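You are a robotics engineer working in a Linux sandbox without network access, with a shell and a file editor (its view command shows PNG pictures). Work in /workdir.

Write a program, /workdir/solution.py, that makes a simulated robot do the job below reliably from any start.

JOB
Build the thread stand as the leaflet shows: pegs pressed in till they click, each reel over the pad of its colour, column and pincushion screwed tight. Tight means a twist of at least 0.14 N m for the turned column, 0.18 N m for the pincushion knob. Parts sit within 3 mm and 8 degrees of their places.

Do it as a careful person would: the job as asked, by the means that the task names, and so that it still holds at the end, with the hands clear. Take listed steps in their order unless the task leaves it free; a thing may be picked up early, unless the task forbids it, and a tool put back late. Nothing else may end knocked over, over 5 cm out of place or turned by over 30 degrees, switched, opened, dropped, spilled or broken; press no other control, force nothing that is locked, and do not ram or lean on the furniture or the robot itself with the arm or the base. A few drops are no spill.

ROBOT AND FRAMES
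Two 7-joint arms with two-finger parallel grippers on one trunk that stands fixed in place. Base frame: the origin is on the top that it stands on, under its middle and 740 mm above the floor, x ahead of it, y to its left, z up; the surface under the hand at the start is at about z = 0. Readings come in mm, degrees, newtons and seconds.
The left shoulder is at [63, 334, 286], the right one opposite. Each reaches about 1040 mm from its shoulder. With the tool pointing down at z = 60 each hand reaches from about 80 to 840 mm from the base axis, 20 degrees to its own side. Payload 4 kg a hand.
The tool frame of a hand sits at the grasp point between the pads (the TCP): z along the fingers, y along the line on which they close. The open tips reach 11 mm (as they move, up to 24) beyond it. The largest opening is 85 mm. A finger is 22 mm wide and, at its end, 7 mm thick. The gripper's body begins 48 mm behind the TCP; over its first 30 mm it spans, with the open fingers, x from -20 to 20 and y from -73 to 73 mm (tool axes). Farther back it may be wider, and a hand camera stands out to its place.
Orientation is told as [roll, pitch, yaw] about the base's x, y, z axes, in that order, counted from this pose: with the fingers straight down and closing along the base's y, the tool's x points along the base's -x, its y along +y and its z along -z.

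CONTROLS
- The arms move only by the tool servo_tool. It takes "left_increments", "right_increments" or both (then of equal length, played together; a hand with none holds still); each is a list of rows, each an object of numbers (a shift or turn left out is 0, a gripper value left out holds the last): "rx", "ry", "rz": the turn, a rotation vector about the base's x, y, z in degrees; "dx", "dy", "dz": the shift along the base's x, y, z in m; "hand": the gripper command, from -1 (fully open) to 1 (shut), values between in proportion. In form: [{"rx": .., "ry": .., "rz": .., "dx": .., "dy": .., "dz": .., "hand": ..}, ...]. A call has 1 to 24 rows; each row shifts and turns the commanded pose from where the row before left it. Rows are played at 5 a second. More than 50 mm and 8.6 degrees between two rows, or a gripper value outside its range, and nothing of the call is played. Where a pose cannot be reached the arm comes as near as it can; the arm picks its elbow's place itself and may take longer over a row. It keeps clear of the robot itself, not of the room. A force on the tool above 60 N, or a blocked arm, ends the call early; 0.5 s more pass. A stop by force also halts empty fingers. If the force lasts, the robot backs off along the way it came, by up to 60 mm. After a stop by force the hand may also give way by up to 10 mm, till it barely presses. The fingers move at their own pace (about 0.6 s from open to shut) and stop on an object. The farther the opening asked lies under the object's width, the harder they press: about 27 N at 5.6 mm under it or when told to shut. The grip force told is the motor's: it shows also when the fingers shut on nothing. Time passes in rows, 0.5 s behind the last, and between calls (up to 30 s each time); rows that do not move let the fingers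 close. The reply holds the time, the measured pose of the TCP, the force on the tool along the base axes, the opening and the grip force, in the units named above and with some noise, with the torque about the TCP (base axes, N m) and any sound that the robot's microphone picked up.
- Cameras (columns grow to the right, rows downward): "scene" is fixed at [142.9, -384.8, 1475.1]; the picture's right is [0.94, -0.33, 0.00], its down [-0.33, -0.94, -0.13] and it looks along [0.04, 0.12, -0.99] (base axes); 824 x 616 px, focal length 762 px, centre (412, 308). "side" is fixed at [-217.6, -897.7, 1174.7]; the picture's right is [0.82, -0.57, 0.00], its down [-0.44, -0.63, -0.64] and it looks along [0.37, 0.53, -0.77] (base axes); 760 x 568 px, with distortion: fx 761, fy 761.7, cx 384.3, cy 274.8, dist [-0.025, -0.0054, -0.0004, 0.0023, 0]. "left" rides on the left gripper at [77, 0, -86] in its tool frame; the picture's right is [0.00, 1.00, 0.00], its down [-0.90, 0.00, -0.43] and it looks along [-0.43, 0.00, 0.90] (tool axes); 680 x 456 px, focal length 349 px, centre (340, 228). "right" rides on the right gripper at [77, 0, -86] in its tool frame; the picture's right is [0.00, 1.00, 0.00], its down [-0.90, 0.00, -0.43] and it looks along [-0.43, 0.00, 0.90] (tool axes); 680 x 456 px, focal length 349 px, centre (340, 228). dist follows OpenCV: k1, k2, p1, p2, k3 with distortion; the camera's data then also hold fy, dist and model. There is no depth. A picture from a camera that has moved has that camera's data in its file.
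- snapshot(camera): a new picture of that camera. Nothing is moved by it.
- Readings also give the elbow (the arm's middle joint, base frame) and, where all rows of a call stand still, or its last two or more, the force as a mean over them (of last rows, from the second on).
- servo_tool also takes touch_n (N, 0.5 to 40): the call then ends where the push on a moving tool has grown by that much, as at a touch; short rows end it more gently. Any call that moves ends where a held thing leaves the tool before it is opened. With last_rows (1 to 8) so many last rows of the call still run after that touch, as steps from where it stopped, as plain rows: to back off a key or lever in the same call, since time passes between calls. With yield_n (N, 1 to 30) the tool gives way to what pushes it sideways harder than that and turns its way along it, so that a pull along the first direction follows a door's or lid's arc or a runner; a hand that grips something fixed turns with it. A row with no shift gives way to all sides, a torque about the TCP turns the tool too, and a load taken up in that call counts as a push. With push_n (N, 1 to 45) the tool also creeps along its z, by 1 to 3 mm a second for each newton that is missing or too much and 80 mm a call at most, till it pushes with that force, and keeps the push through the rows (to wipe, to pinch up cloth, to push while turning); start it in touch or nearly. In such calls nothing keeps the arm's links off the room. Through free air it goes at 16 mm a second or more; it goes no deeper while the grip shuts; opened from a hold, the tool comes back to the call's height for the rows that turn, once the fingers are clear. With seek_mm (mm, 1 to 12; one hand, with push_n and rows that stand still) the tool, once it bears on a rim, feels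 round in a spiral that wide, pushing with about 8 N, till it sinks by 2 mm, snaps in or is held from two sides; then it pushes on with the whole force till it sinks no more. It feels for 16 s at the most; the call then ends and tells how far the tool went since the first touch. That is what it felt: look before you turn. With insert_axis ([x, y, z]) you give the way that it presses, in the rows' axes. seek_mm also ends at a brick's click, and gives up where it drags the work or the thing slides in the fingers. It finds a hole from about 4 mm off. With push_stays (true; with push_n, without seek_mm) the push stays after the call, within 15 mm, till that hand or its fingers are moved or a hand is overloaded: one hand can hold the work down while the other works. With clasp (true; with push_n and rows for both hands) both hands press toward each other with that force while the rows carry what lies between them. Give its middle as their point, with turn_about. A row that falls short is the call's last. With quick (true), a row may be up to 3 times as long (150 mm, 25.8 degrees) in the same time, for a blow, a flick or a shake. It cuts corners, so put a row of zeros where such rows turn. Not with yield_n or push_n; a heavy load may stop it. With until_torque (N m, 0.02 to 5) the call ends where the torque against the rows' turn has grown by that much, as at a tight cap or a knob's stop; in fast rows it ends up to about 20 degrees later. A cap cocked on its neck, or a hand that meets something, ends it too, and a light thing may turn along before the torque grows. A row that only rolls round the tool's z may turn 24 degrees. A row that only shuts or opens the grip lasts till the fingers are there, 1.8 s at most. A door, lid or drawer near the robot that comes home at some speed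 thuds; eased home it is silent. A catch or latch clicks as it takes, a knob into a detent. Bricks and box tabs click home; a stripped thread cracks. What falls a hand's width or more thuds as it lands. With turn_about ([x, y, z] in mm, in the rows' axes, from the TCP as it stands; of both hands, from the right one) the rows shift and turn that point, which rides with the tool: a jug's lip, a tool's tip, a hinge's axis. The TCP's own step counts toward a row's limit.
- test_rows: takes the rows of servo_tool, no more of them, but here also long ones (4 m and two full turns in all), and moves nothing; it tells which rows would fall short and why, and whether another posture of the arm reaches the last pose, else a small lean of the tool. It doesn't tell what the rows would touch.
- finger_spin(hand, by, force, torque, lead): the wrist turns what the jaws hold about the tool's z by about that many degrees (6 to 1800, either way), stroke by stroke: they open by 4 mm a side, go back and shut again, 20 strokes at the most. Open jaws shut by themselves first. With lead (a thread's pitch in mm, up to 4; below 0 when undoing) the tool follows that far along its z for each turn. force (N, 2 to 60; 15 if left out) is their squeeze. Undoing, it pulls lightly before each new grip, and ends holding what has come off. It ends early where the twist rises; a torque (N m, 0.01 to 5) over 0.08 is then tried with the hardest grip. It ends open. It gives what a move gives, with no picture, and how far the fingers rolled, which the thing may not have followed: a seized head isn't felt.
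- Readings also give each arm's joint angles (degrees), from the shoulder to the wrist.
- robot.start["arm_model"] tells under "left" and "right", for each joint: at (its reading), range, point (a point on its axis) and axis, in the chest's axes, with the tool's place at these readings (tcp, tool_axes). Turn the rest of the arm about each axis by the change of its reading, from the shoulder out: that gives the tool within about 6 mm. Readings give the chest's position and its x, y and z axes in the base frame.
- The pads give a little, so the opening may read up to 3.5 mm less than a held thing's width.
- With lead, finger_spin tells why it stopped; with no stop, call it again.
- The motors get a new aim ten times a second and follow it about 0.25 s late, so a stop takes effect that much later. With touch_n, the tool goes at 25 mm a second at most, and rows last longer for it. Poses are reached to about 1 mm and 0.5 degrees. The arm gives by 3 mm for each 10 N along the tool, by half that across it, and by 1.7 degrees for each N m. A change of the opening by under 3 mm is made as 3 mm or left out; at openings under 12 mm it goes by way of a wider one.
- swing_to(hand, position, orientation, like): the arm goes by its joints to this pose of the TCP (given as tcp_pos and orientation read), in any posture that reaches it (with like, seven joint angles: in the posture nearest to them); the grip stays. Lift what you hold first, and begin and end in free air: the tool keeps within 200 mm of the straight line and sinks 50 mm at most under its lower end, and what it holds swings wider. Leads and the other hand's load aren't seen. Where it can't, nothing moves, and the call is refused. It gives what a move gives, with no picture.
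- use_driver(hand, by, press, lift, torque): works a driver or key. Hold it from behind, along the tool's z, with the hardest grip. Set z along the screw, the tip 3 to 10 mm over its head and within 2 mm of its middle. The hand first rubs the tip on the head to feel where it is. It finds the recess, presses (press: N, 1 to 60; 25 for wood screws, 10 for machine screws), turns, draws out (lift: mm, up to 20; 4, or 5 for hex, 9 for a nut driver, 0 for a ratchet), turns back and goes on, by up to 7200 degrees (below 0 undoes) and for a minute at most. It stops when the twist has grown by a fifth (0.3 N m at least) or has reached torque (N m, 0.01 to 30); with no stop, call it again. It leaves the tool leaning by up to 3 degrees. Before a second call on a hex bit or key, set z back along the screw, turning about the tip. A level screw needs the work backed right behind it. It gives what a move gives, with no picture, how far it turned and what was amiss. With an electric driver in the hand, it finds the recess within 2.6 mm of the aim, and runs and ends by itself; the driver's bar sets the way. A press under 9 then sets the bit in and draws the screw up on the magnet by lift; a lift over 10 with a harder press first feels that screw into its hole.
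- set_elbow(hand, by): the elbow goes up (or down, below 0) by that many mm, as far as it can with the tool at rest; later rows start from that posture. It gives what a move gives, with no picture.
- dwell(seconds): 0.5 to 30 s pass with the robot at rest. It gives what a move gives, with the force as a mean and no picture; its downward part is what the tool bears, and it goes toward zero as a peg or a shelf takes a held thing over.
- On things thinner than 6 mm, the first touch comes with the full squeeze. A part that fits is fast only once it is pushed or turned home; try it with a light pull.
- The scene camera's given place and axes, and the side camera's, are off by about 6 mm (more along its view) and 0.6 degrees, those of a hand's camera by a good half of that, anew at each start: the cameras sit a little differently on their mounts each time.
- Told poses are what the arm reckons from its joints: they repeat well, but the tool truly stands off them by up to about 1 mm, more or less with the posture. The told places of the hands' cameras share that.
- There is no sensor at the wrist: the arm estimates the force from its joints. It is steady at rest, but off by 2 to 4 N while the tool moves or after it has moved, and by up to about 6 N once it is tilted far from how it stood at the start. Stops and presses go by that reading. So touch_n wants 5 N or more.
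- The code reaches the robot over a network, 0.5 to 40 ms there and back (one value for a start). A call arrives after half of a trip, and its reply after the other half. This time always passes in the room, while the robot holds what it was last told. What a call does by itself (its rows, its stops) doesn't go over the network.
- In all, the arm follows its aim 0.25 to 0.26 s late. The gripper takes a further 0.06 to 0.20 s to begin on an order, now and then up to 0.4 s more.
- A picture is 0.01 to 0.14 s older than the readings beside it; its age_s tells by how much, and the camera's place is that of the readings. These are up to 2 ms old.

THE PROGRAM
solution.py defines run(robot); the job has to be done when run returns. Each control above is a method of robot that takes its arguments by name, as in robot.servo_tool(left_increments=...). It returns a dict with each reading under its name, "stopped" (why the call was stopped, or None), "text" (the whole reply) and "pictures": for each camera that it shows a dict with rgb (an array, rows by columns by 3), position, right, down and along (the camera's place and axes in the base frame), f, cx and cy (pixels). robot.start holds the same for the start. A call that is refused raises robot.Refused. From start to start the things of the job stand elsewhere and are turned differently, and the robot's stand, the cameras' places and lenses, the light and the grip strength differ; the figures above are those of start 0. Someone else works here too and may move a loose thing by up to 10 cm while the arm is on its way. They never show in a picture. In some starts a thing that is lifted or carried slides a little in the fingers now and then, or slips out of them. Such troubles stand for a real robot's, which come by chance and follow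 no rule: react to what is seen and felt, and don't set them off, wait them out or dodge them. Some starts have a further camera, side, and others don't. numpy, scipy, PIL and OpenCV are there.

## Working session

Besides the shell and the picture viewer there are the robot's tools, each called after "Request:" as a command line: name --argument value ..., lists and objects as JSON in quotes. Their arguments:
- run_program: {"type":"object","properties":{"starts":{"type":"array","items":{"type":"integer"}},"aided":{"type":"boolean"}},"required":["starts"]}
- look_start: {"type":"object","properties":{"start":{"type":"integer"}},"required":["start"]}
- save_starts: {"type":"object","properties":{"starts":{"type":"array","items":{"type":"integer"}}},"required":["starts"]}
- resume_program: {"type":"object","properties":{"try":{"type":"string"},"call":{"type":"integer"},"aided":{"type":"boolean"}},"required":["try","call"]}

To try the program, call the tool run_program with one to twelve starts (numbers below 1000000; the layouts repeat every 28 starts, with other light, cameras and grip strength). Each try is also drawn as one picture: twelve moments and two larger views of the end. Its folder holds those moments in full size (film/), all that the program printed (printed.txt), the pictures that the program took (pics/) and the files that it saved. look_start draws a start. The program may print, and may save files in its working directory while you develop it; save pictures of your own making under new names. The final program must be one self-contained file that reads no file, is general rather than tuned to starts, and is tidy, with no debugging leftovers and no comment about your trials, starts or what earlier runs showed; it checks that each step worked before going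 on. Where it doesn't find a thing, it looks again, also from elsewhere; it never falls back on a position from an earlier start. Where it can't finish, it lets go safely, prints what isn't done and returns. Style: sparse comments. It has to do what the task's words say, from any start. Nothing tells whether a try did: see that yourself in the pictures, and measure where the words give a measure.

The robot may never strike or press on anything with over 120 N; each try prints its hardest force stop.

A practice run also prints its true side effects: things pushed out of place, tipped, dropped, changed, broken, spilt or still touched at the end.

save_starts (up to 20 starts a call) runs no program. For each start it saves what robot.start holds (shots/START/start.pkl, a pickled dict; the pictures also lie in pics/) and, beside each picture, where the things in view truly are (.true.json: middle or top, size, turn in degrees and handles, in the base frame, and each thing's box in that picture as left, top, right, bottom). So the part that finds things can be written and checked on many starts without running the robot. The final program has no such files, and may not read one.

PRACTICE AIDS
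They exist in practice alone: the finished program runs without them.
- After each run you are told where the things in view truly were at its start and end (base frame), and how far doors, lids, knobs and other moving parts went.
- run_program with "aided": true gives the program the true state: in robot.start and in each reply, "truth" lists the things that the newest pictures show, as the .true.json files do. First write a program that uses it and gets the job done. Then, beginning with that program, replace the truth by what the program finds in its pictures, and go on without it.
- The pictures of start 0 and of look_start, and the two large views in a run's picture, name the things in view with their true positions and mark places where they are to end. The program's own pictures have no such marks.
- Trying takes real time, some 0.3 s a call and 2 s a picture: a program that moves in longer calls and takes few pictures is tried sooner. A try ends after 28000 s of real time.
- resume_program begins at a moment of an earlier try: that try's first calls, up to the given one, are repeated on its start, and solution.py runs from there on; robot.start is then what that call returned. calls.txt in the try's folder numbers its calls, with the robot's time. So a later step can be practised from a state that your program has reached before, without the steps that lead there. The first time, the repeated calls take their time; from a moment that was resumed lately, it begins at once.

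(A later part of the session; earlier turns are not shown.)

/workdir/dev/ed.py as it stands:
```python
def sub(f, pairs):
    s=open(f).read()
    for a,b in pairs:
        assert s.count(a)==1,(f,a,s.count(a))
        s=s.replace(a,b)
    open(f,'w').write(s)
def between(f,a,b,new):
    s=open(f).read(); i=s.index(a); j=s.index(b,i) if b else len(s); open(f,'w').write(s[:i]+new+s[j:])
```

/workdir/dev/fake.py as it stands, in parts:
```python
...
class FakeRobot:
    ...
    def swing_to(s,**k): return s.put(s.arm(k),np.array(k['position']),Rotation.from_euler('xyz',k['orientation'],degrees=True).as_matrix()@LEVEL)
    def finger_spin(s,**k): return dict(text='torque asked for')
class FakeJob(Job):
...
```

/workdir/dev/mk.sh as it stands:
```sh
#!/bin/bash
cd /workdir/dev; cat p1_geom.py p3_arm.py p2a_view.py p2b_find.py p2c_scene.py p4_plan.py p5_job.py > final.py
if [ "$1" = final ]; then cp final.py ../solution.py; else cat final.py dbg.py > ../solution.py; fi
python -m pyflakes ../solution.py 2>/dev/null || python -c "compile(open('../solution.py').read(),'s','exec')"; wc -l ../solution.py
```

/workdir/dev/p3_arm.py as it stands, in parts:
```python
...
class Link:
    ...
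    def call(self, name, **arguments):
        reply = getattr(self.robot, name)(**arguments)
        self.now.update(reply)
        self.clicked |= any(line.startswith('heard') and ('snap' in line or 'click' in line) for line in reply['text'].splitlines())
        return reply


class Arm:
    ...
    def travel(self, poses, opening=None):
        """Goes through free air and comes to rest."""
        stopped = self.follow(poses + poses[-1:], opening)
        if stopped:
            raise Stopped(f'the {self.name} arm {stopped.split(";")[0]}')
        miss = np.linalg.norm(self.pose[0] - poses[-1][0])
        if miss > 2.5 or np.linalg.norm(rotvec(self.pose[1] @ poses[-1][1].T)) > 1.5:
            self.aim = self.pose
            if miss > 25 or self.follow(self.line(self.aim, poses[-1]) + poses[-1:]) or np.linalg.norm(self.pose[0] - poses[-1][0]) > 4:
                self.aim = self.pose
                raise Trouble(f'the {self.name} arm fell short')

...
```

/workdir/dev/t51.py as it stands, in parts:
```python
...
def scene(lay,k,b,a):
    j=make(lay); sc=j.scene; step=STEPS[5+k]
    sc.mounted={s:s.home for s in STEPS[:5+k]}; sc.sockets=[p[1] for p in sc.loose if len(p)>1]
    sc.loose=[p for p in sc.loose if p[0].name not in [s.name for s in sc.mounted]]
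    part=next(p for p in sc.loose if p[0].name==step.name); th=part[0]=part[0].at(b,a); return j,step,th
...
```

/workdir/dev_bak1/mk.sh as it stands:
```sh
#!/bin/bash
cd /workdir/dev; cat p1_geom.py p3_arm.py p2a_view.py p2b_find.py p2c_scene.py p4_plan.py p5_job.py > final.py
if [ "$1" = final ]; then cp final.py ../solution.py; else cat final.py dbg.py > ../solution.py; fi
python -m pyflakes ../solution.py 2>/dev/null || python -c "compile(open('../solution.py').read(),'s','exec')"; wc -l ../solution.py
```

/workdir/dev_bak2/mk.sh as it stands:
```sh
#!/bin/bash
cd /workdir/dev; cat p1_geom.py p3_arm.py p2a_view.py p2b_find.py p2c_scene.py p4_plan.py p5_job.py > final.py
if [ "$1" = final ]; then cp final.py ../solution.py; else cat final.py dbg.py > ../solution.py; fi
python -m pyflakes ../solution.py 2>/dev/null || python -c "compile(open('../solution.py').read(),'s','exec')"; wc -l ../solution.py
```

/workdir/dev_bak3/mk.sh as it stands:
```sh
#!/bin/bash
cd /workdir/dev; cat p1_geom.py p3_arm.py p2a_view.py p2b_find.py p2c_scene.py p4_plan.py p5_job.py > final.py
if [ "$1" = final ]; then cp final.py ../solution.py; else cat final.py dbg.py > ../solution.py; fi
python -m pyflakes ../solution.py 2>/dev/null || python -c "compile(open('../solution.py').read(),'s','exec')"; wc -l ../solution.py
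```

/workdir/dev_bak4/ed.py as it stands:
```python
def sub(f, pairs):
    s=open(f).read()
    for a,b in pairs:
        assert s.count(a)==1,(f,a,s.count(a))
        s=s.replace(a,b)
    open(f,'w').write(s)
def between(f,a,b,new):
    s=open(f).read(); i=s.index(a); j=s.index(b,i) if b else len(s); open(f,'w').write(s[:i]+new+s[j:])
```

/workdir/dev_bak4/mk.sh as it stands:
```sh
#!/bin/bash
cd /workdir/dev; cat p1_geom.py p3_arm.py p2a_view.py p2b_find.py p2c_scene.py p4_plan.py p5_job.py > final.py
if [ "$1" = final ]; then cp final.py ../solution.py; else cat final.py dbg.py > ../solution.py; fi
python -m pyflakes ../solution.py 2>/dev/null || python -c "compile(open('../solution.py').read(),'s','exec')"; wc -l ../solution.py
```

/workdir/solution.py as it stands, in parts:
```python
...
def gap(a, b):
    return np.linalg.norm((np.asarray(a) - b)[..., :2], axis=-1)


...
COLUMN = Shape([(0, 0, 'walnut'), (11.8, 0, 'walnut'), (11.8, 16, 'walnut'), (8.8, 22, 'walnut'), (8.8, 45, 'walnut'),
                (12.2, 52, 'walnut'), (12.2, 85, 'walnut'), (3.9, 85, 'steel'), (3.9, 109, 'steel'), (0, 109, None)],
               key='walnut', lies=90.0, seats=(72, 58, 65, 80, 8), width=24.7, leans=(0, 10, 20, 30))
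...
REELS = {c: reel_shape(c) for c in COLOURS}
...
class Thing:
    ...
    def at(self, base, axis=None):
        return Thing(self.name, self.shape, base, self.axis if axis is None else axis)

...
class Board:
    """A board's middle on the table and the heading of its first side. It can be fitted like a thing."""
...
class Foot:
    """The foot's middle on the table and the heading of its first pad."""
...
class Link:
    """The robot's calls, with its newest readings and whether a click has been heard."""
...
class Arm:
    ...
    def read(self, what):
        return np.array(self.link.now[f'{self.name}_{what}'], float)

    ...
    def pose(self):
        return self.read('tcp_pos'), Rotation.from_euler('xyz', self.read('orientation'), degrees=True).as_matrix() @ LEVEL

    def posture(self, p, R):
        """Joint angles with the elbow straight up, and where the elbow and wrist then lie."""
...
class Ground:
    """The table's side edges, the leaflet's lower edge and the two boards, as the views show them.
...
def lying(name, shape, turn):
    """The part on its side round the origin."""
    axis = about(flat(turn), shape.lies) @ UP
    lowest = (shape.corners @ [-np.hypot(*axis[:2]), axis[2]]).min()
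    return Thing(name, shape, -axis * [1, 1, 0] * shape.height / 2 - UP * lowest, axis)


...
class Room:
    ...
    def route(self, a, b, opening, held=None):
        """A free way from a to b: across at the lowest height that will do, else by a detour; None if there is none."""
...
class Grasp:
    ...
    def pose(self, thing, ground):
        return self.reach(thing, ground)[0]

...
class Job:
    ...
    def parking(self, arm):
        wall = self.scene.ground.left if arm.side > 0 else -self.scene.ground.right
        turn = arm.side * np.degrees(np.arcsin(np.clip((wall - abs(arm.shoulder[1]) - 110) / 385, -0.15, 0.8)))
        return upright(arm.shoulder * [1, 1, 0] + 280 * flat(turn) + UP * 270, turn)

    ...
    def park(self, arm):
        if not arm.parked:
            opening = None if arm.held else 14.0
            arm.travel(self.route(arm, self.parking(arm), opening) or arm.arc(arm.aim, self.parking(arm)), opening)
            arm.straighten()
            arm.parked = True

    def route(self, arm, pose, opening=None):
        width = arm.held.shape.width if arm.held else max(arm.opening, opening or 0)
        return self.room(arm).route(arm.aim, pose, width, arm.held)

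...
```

```bash
cd /workdir/dev; cat > probe3.py <<'E'

def run(robot):
    np.set_printoptions(precision=0, suppress=True, linewidth=200)
    robot.start['arm_model'] = {'left': {'point': [[60, 330, 0]]}, 'right': {'point': [[60, -330, 0]]}}
    j = Job(robot); G = Ground.__new__(Ground); G.right, G.left, G.far = -660., 630., 425.
    G.boards = {'tray': Board([280, -280, 0], 0.), 'wood': Board([280, 250, 0], 0.)}
    j.scene.ground, j.scene.foot = G, Foot([223, -23, 0], -162.)
    j.scene.loose = [[Thing('red reel', REELS['red'], [326, 147, 8])], [Thing('yellow reel', REELS['yellow'], [219, 275, 8])], [Thing('column', COLUMN, [250, -180, 8])]]
    t = lying('white reel', REELS['white'], 110.); j.scene.loose.append([t.at(t.base + [110, 217, 0])])
    arm = j.arms[1]; j.arms[0].parked = True; arm.opening = 45.
    r = j.route(arm, j.parking(arm), 14.)
    for p in r: print(p[0], arm.posture(*p)[0], 'wrist r %.0f' % gap(arm.posture(*p)[2], arm.shoulder))
    f = Link.call
    def g(self, name, **k):
        x = f(self, name, **k)
        if name != 'test_rows': print(name, arm.pose[0], arm.read('joint angles'), 'elbow off', arm.read('elbow') - arm.posture(*arm.pose)[1], x['stopped'])
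        return x
    Link.call = g
    j.park(arm)
E
./mk.sh final; cat probe3.py >> ../solution.py
```

```text
2031 ../solution.py
```

Request:
resume_program --try "033_start270" --call 346

```text
start 270: the program crashed; ended at 589 s after 2 calls; force stops 0; side effects: none; picture: runs/037_start270/film.png
truly, at the start (base frame, mm): thread stand foot middle [223.0, -23.0, 18.0], turned -72.0 degrees; red cotton reel middle [324.0, 148.0, 31.0], turned 176.0 degrees; yellow cotton reel middle [218.0, 276.0, 31.0], turned 18.0 degrees; green cotton reel middle [234.0, 436.0, 15.0], turned -7.0 degrees; blue cotton reel middle [78.0, 239.0, 23.0], turned -67.0 degrees; white cotton reel middle [130.0, 391.0, 26.0], turned 91.0 degrees; pin dish middle [259.0, -314.0, 16.0], turned 89.0 degrees; wooden peg middle [175.0, -180.0, 42.0], turned -90.0 degrees; wooden peg middle [175.0, -230.0, 42.0], turned -90.0 degrees; wooden peg middle [175.0, -280.0, 42.0], turned -90.0 degrees; wooden peg middle [175.0, -330.0, 42.0], turned -90.0 degrees; wooden peg middle [175.0, -380.0, 42.0], turned -90.0 degrees; turned column middle [250.0, -180.0, 63.0], turned -90.0 degrees; pincushion knob middle [364.0, -179.0, 33.0], turned -164.0 degrees; thread stand leaflet middle [546.0, 69.0, 133.0], turned -88.0 degrees; reel board middle [280.0, 250.0, 9.0], turned -90.0 degrees
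truly, at the end (base frame, mm): thread stand foot middle [223.0, -23.0, 18.0], turned -72.0 degrees; red cotton reel middle [326.0, 147.0, 31.0], turned 176.0 degrees; yellow cotton reel middle [219.0, 275.0, 31.0], turned 18.0 degrees; green cotton reel middle [234.0, 436.0, 15.0], turned -7.0 degrees; blue cotton reel middle [321.0, -476.0, 23.0], turned -44.0 degrees; white cotton reel middle [110.0, 217.0, 16.0], turned 110.0 degrees; pin dish middle [259.0, -314.0, 16.0], turned 89.0 degrees; wooden peg middle [175.0, -180.0, 42.0], turned -90.0 degrees; wooden peg middle [175.0, -230.0, 42.0], turned -90.0 degrees; wooden peg middle [175.0, -280.0, 42.0], turned -90.0 degrees; wooden peg middle [175.0, -330.0, 42.0], turned -90.0 degrees; wooden peg middle [175.0, -380.0, 42.0], turned -90.0 degrees; turned column middle [250.0, -180.0, 63.0], turned -90.0 degrees; pincushion knob middle [364.0, -179.0, 33.0], turned -164.0 degrees; thread stand board middle [280.0, -280.0, 12.0], turned -90.0 degrees; reel board middle [281.0, 249.0, 9.0], turned -89.0 degrees
3.] [ 26.   3.   0. 121.  -1.  63. -23.] wrist r 280
[ 276. -261.  229.] [ 16.   2.   0. 121.  -1.  67. -15.] wrist r 280
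[ 269. -300.  236.] [  6.   2.   0. 120.  -2.  70.  -6.] wrist r 280
[ 282. -334.  242.] [ -4.   5.   0. 116.  -2.  74.   3.] wrist r 306
[ 308. -361.  247.] [-10.  10.   0. 111.  -2.  77.   8.] wrist r 343
[ 341. -393.  250.] [-15.  16.   0. 103.  -2.  81.  13.] wrist r 390
[ 341. -393.  250.] [-15.  16.   0. 103.  -2.  81.  13.] wrist r 390
[ 359. -407.  253.] [-18.  17.   0. 100.  -4.  81.  22.] wrist r 405
[ 377. -425.  255.] [-22.  19.   0.  96.  -5.  82.  31.] wrist r 422
[ 396. -445.  258.] [-25.  21.   0.  92.  -7.  83.  39.] wrist r 440
[ 396. -445.  258.] [-25.  21.   0.  92.  -7.  83.  39.] wrist r 440
[ 388. -462.  253.] [-29.  20.   0.  95.  -8.  79.  39.] wrist r 426
[ 381. -479.  248.] [-32.  18.   0.  98.  -9.  76.  39.] wrist r 414
[ 381. -479.  248.] [-32.  18.   0.  98.  -9.  76.  39.] wrist r 414
[ 366. -481.  252.] [-33.  15.   0. 101.  -8.  74.  33.] wrist r 392
[ 351. -483.  255.] [-33.  12.   0. 104.  -6.  72.  26.] wrist r 369
[ 336. -485.  259.] [-34.   9.   0. 107.  -5.  70.  20.] wrist r 347
[ 320. -487.  263.] [-34.   5.   0. 110.  -3.  69.  13.] wrist r 325
[ 305. -489.  266.] [-34.   2.   0. 112.  -2.  67.   7.] wrist r 302
[ 290. -490.  270.] [-35.  -1.  -0. 115.  -0.  66.  -0.] wrist r 280
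servo_tool [ 275. -260.  229.] [-52.  33. -97. 120.  27.  75. -57.] elbow off [ 111. -187.  -62.] None
servo_tool [ 379. -426.  257.] [-67.  53. -94.  94.  36.  97. -22.] elbow off [ -10. -260. -140.] stopped in row 9 (right hand): the arm was blocked (upper arm on something outside); the commanded pose is now the measured one
Traceback (most recent call last):
  File "solution.py", line 2050, in run
    j.park(arm)
    ~~~~~~^^^^^
  File "solution.py", line 1475, in park
    arm.travel(self.route(arm, self.parking(arm), opening) or arm.arc(arm.aim, self.parking(arm)), opening)
    ~~~~~~~~~~^^^^^^^^^^^^^^^^^^^^^^^^^^^^^^^^^^^^^^^^^^^^^^^^^^^^^^^^^^^^^^^^^^^^^^^^^^^^^^^^^^^^^^^^^^^^^
  File "solution.py", line 473, in travel
    raise Stopped(f'the {self.name} arm {stopped.split(";")[0]}')
<run_path>.Stopped: the right arm stopped in row 9 (right hand): the arm was blocked (upper arm on something outside)
```

```bash
cd /workdir/dev; python - <<'E'
from ed import *
sub('p3_arm.py',[('''        """Goes through free air and comes to rest."""
        stopped =''','''        """Goes through free air and comes to rest; on a long way it halts now and then to keep the elbow up."""
        if len(poses) > 24:
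            for i in range(0, len(poses), 8):
                self.travel(poses[i:i + 8], opening)
                if np.linalg.norm(self.read('elbow') - self.posture(*self.aim)[1]) > 80:
                    self.link.call('set_elbow', hand=self.name, by=200)
            return
        stopped =''')])
E
sed -i 's/^    for p in r: print.*/    print(len(r))/' probe3.py
./mk.sh final; cat probe3.py >> ../solution.py
```

```text
2037 ../solution.py
```

Request:
resume_program --try "033_start270" --call 346

```text
start 270: the program ran to its end; ended at 595 s after 7 calls; force stops 0; side effects: none; picture: runs/038_start270/film.png
truly, at the start (base frame, mm): thread stand foot middle [223.0, -23.0, 18.0], turned -72.0 degrees; red cotton reel middle [324.0, 148.0, 31.0], turned 176.0 degrees; yellow cotton reel middle [218.0, 276.0, 31.0], turned 18.0 degrees; green cotton reel middle [234.0, 436.0, 15.0], turned -7.0 degrees; blue cotton reel middle [78.0, 239.0, 23.0], turned -67.0 degrees; white cotton reel middle [130.0, 391.0, 26.0], turned 91.0 degrees; pin dish middle [259.0, -314.0, 16.0], turned 89.0 degrees; wooden peg middle [175.0, -180.0, 42.0], turned -90.0 degrees; wooden peg middle [175.0, -230.0, 42.0], turned -90.0 degrees; wooden peg middle [175.0, -280.0, 42.0], turned -90.0 degrees; wooden peg middle [175.0, -330.0, 42.0], turned -90.0 degrees; wooden peg middle [175.0, -380.0, 42.0], turned -90.0 degrees; turned column middle [250.0, -180.0, 63.0], turned -90.0 degrees; pincushion knob middle [364.0, -179.0, 33.0], turned -164.0 degrees; thread stand leaflet middle [546.0, 69.0, 133.0], turned -88.0 degrees; reel board middle [280.0, 250.0, 9.0], turned -90.0 degrees
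truly, at the end (base frame, mm): thread stand foot middle [223.0, -23.0, 18.0], turned -72.0 degrees; red cotton reel middle [326.0, 147.0, 31.0], turned 176.0 degrees; yellow cotton reel middle [219.0, 275.0, 31.0], turned 18.0 degrees; green cotton reel middle [234.0, 436.0, 15.0], turned -7.0 degrees; blue cotton reel middle [321.0, -476.0, 23.0], turned -44.0 degrees; white cotton reel middle [110.0, 217.0, 16.0], turned 110.0 degrees; pin dish middle [259.0, -314.0, 16.0], turned 89.0 degrees; wooden peg middle [175.0, -180.0, 42.0], turned -90.0 degrees; wooden peg middle [175.0, -230.0, 42.0], turned -90.0 degrees; wooden peg middle [175.0, -280.0, 42.0], turned -90.0 degrees; wooden peg middle [175.0, -330.0, 42.0], turned -90.0 degrees; wooden peg middle [175.0, -380.0, 42.0], turned -90.0 degrees; turned column middle [250.0, -180.0, 63.0], turned -90.0 degrees; pincushion knob middle [364.0, -179.0, 33.0], turned -164.0 degrees; thread stand board middle [280.0, -280.0, 12.0], turned -90.0 degrees; reel board middle [281.0, 249.0, 9.0], turned -89.0 degrees
42
servo_tool [-53. 230. 170.] [  73.   42.  -50.   90.   47.   51. -127.] elbow off [138.  45. -41.] None
set_elbow [-53. 230. 170.] [  89.   34.  -21.   91.   21.   42. -108.] elbow off [59. 15. -7.] None
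servo_tool [130.   8. 187.] [ 57.  10. -24. 123.   8.  39. -79.] elbow off [30. -5. -1.] None
servo_tool [ 275. -260.  229.] [ 16.   2.   0. 121.  -2.  67. -14.] elbow off [ 2. -5. -0.] None
servo_tool [ 396. -445.  257.] [-16.  21.  13.  93. -11.  84.  44.] elbow off [ 8. 17. -0.] None
servo_tool [ 319. -486.  262.] [-16.   5.  21. 110.  -5.  69.  17.] elbow off [4. 6. 0.] None
servo_tool [ 289. -490.  270.] [-14.  -2.  20. 116.   1.  66.   0.] elbow off [-5. -8. -1.] None
```

```bash
cd /workdir/dev; nproc; sed -i "s/    def finger_spin(s,\*\*k): return dict(text='torque asked for')/&\n    def set_elbow(s,**k): return dict(text='')/" fake.py; (python fake.py $(seq 0 13) > f1.out 2>&1 & python fake.py $(seq 14 27) > f2.out 2>&1; wait); cat f1.out f2.out | cut -c1-230; ./mk.sh
```

```text
2
0 peg:l0 peg:l10 peg:r-20 peg:r-10 peg:r-10 red:r0 yel:r0 gre:l-10 blu:l0 whi:r0 col:r-10 regrip dis:r0 kno:r0 9s
1 peg:r0 peg:r0 peg:r0 peg:r-10 peg:r-10 red:l-10 yel:l-10 gre:r0 blu:r10 whi:l-20 col:r0 dis:r-15 kno:r0 9s
2 peg:l0 peg:l0 peg:l0 peg:l10 peg:r-20 red:r0 yel:r0 gre:r0 blu*:r-30 whi*:r-45 col:l0 dis:r-8 kno:r0 8s
3 peg:r0 peg:r0 peg:l0 peg:l0 peg:l0 red:l-10 yel:l-20 gre:r0 blu*:l60 STAND blu:l0 whi:l-30 col:l0 dis:r-8 kno:r0 13s
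4 peg:l0 peg:l0 peg:l0 peg:l0 peg:l-20 red:l-20 yel:r-10 gre:r0 blu:r0 whi:l-20 col:l0 dis:r-8 kno:l0 9s
5 peg:l0 peg:l10 peg:r-20 peg:r-10 peg:r-10 red:r0 yel:r0 gre:r0 blu:r0 whi*:r-45 col:r-10 regrip dis:r-8 kno:r0 8s
6 peg:l0 peg:l0 peg:l10 peg:l20 peg:r-20 red:r0 yel:r0 gre*:r-60 blu:r-10 whi:r0 col:l0 dis:r-15 kno:r-10 regrip 9s
7 peg:l0 peg:l0 peg:l10 peg:l20 peg:r-20 red:r0 yel:r0 gre:r0 blu:r-20 whi*:r60 STAND whi:r-20 col:l0 dis:r-15 kno:r-10 regrip 16s
8 peg:l0 peg:l10 peg:r-20 peg:r-10 peg:r-10 red:r0 yel:r0 gre:r0 blu*:r-45 whi:r0 col:r-10 regrip dis:r0 kno:r0 8s
9 peg:l0 peg:l0 peg:l0 peg:l10 peg:r-20 red:r0 yel:r0 gre:r0 blu:r0 whi:r0 col:l0 dis:r-8 kno:r0 10s
10 peg:r0 peg:r0 peg:r0 peg:r0 peg:l-10 red:l-20 yel*:l60 STAND yel:l-30 gre:l-20 blu:l-20 whi:l-20 col:r0 dis:r-8 kno:r0 10s
11 peg:l0 peg:l0 peg:l10 peg:l20 peg:r-20 red:r-10 yel:r-10 gre:l-10 blu:l-20 whi:r-20 col:l0 dis:r-15 kno:r-10 regrip 9s
12 peg:l0 peg:l10 peg:r-20 peg:r-10 peg:r-10 red:r0 yel:r0 gre:l0 blu:l0 whi:r0 col:r-10 regrip dis:r-8 kno:r0 9s
13 peg:l0 peg:l10 peg:r-20 peg:r-10 peg:r-10 red:r0 yel:r0 gre:r0 blu*:r-45 whi:r0 col:r-10 regrip dis:r-8 kno:r0 8s
14 peg:l10 peg:l20 peg:r-20 peg:r-10 peg:r-20 red:l0 yel*:l60 STAND yel:r-10 gre:r0 blu:l0 whi:l-20 col:l10 regrip dis:r-8 kno:r0 20s
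15 peg:l0 peg:l0 peg:l0 peg:l10 peg:r-20 red:r0 yel:r0 gre:r0 blu:r0 whi:r0 col:l0 dis:l8 kno:l0 9s
16 peg:r0 peg:r0 peg:r0 peg:r-10 peg:r-10 red*:l-90 RELAY red*:l60 STAND red:l-10 yel:l-20 gre:l-20 blu:l-37 whi:l-30 col:r0 dis:r-15 kno:r0 20s
17 peg:l0 peg:l0 peg:l0 peg:l10 peg:r-20 red:r0 yel*:r60 STAND yel:l0 gre:l-10 blu:r0 whi:r0 col:l0 dis:r-8 kno:r0 18s
18 peg:l0 peg:l0 peg:l0 peg:l0 peg:l-20 red:l0 yel:r0 gre*:r-45 STAND gre:r0 blu:r-20 whi:l-45 col:l0 dis:l0 kno:l0 18s
19 peg:l0 peg:l0 peg:l0 peg:l10 peg:r-20 red:r0 yel:r0 gre:r0 blu:r0 whi:r0 col:l0 dis:r-8 kno:r0 9s
20 peg:l0 peg:l10 peg:r-20 peg:r-10 peg:r-10 red:r0 yel:r0 gre:r0 blu:r-10 whi:r0 col:r-10 regrip dis:r0 kno:r0 9s
21 peg:l0 peg:l10 peg:r-20 peg:r-10 peg:r-10 red:l0 yel:r-10 gre*:l60 STAND gre:l0 blu:l0 whi*:r-45 col:r-10 regrip dis:r0 kno:r0 13s
22 peg:l0 peg:l10 peg:r-20 peg:r-10 peg:r-10 red:r0 yel:r0 gre:r-10 blu*:r-45 whi:r0 col:r-10 regrip dis:r0 kno:r0 8s
23 peg:r0 peg:r0 peg:r0 peg:r-10 peg:r-10 red:r10 yel:l-20 gre:l-10 blu:l-30 whi:l-20 col:r0 dis:r-15 kno:r0 7s
24 peg:r0 peg:r0 peg:r0 peg:r0 peg:r-10 red:l-10 yel:l-20 gre:l-30 blu:l-37 whi:l-10 col:r0 dis:r-8 kno:r0 7s
25 peg:l0 peg:l0 peg:l0 peg:l10 peg:r-20 red:r0 yel:r-10 gre:r0 blu:r0 whi:r0 col:l0 dis:r-8 kno:r0 8s
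26 peg:l0 peg:l10 peg:r-20 peg:r-10 peg:r-10 red:r-10 yel:r0 gre:r0 blu:r-10 whi:r0 col:r-10 regrip dis:r-8 kno:r-10 regrip 8s
27 peg:l0 peg:l0 peg:l0 peg:l10 peg:r-20 red:r0 yel:r-20 gre*:r60 STAND gre:l-10 blu:r0 whi:r0 col:l0 dis:r-8 kno:r0 14s
2107 ../solution.py
```

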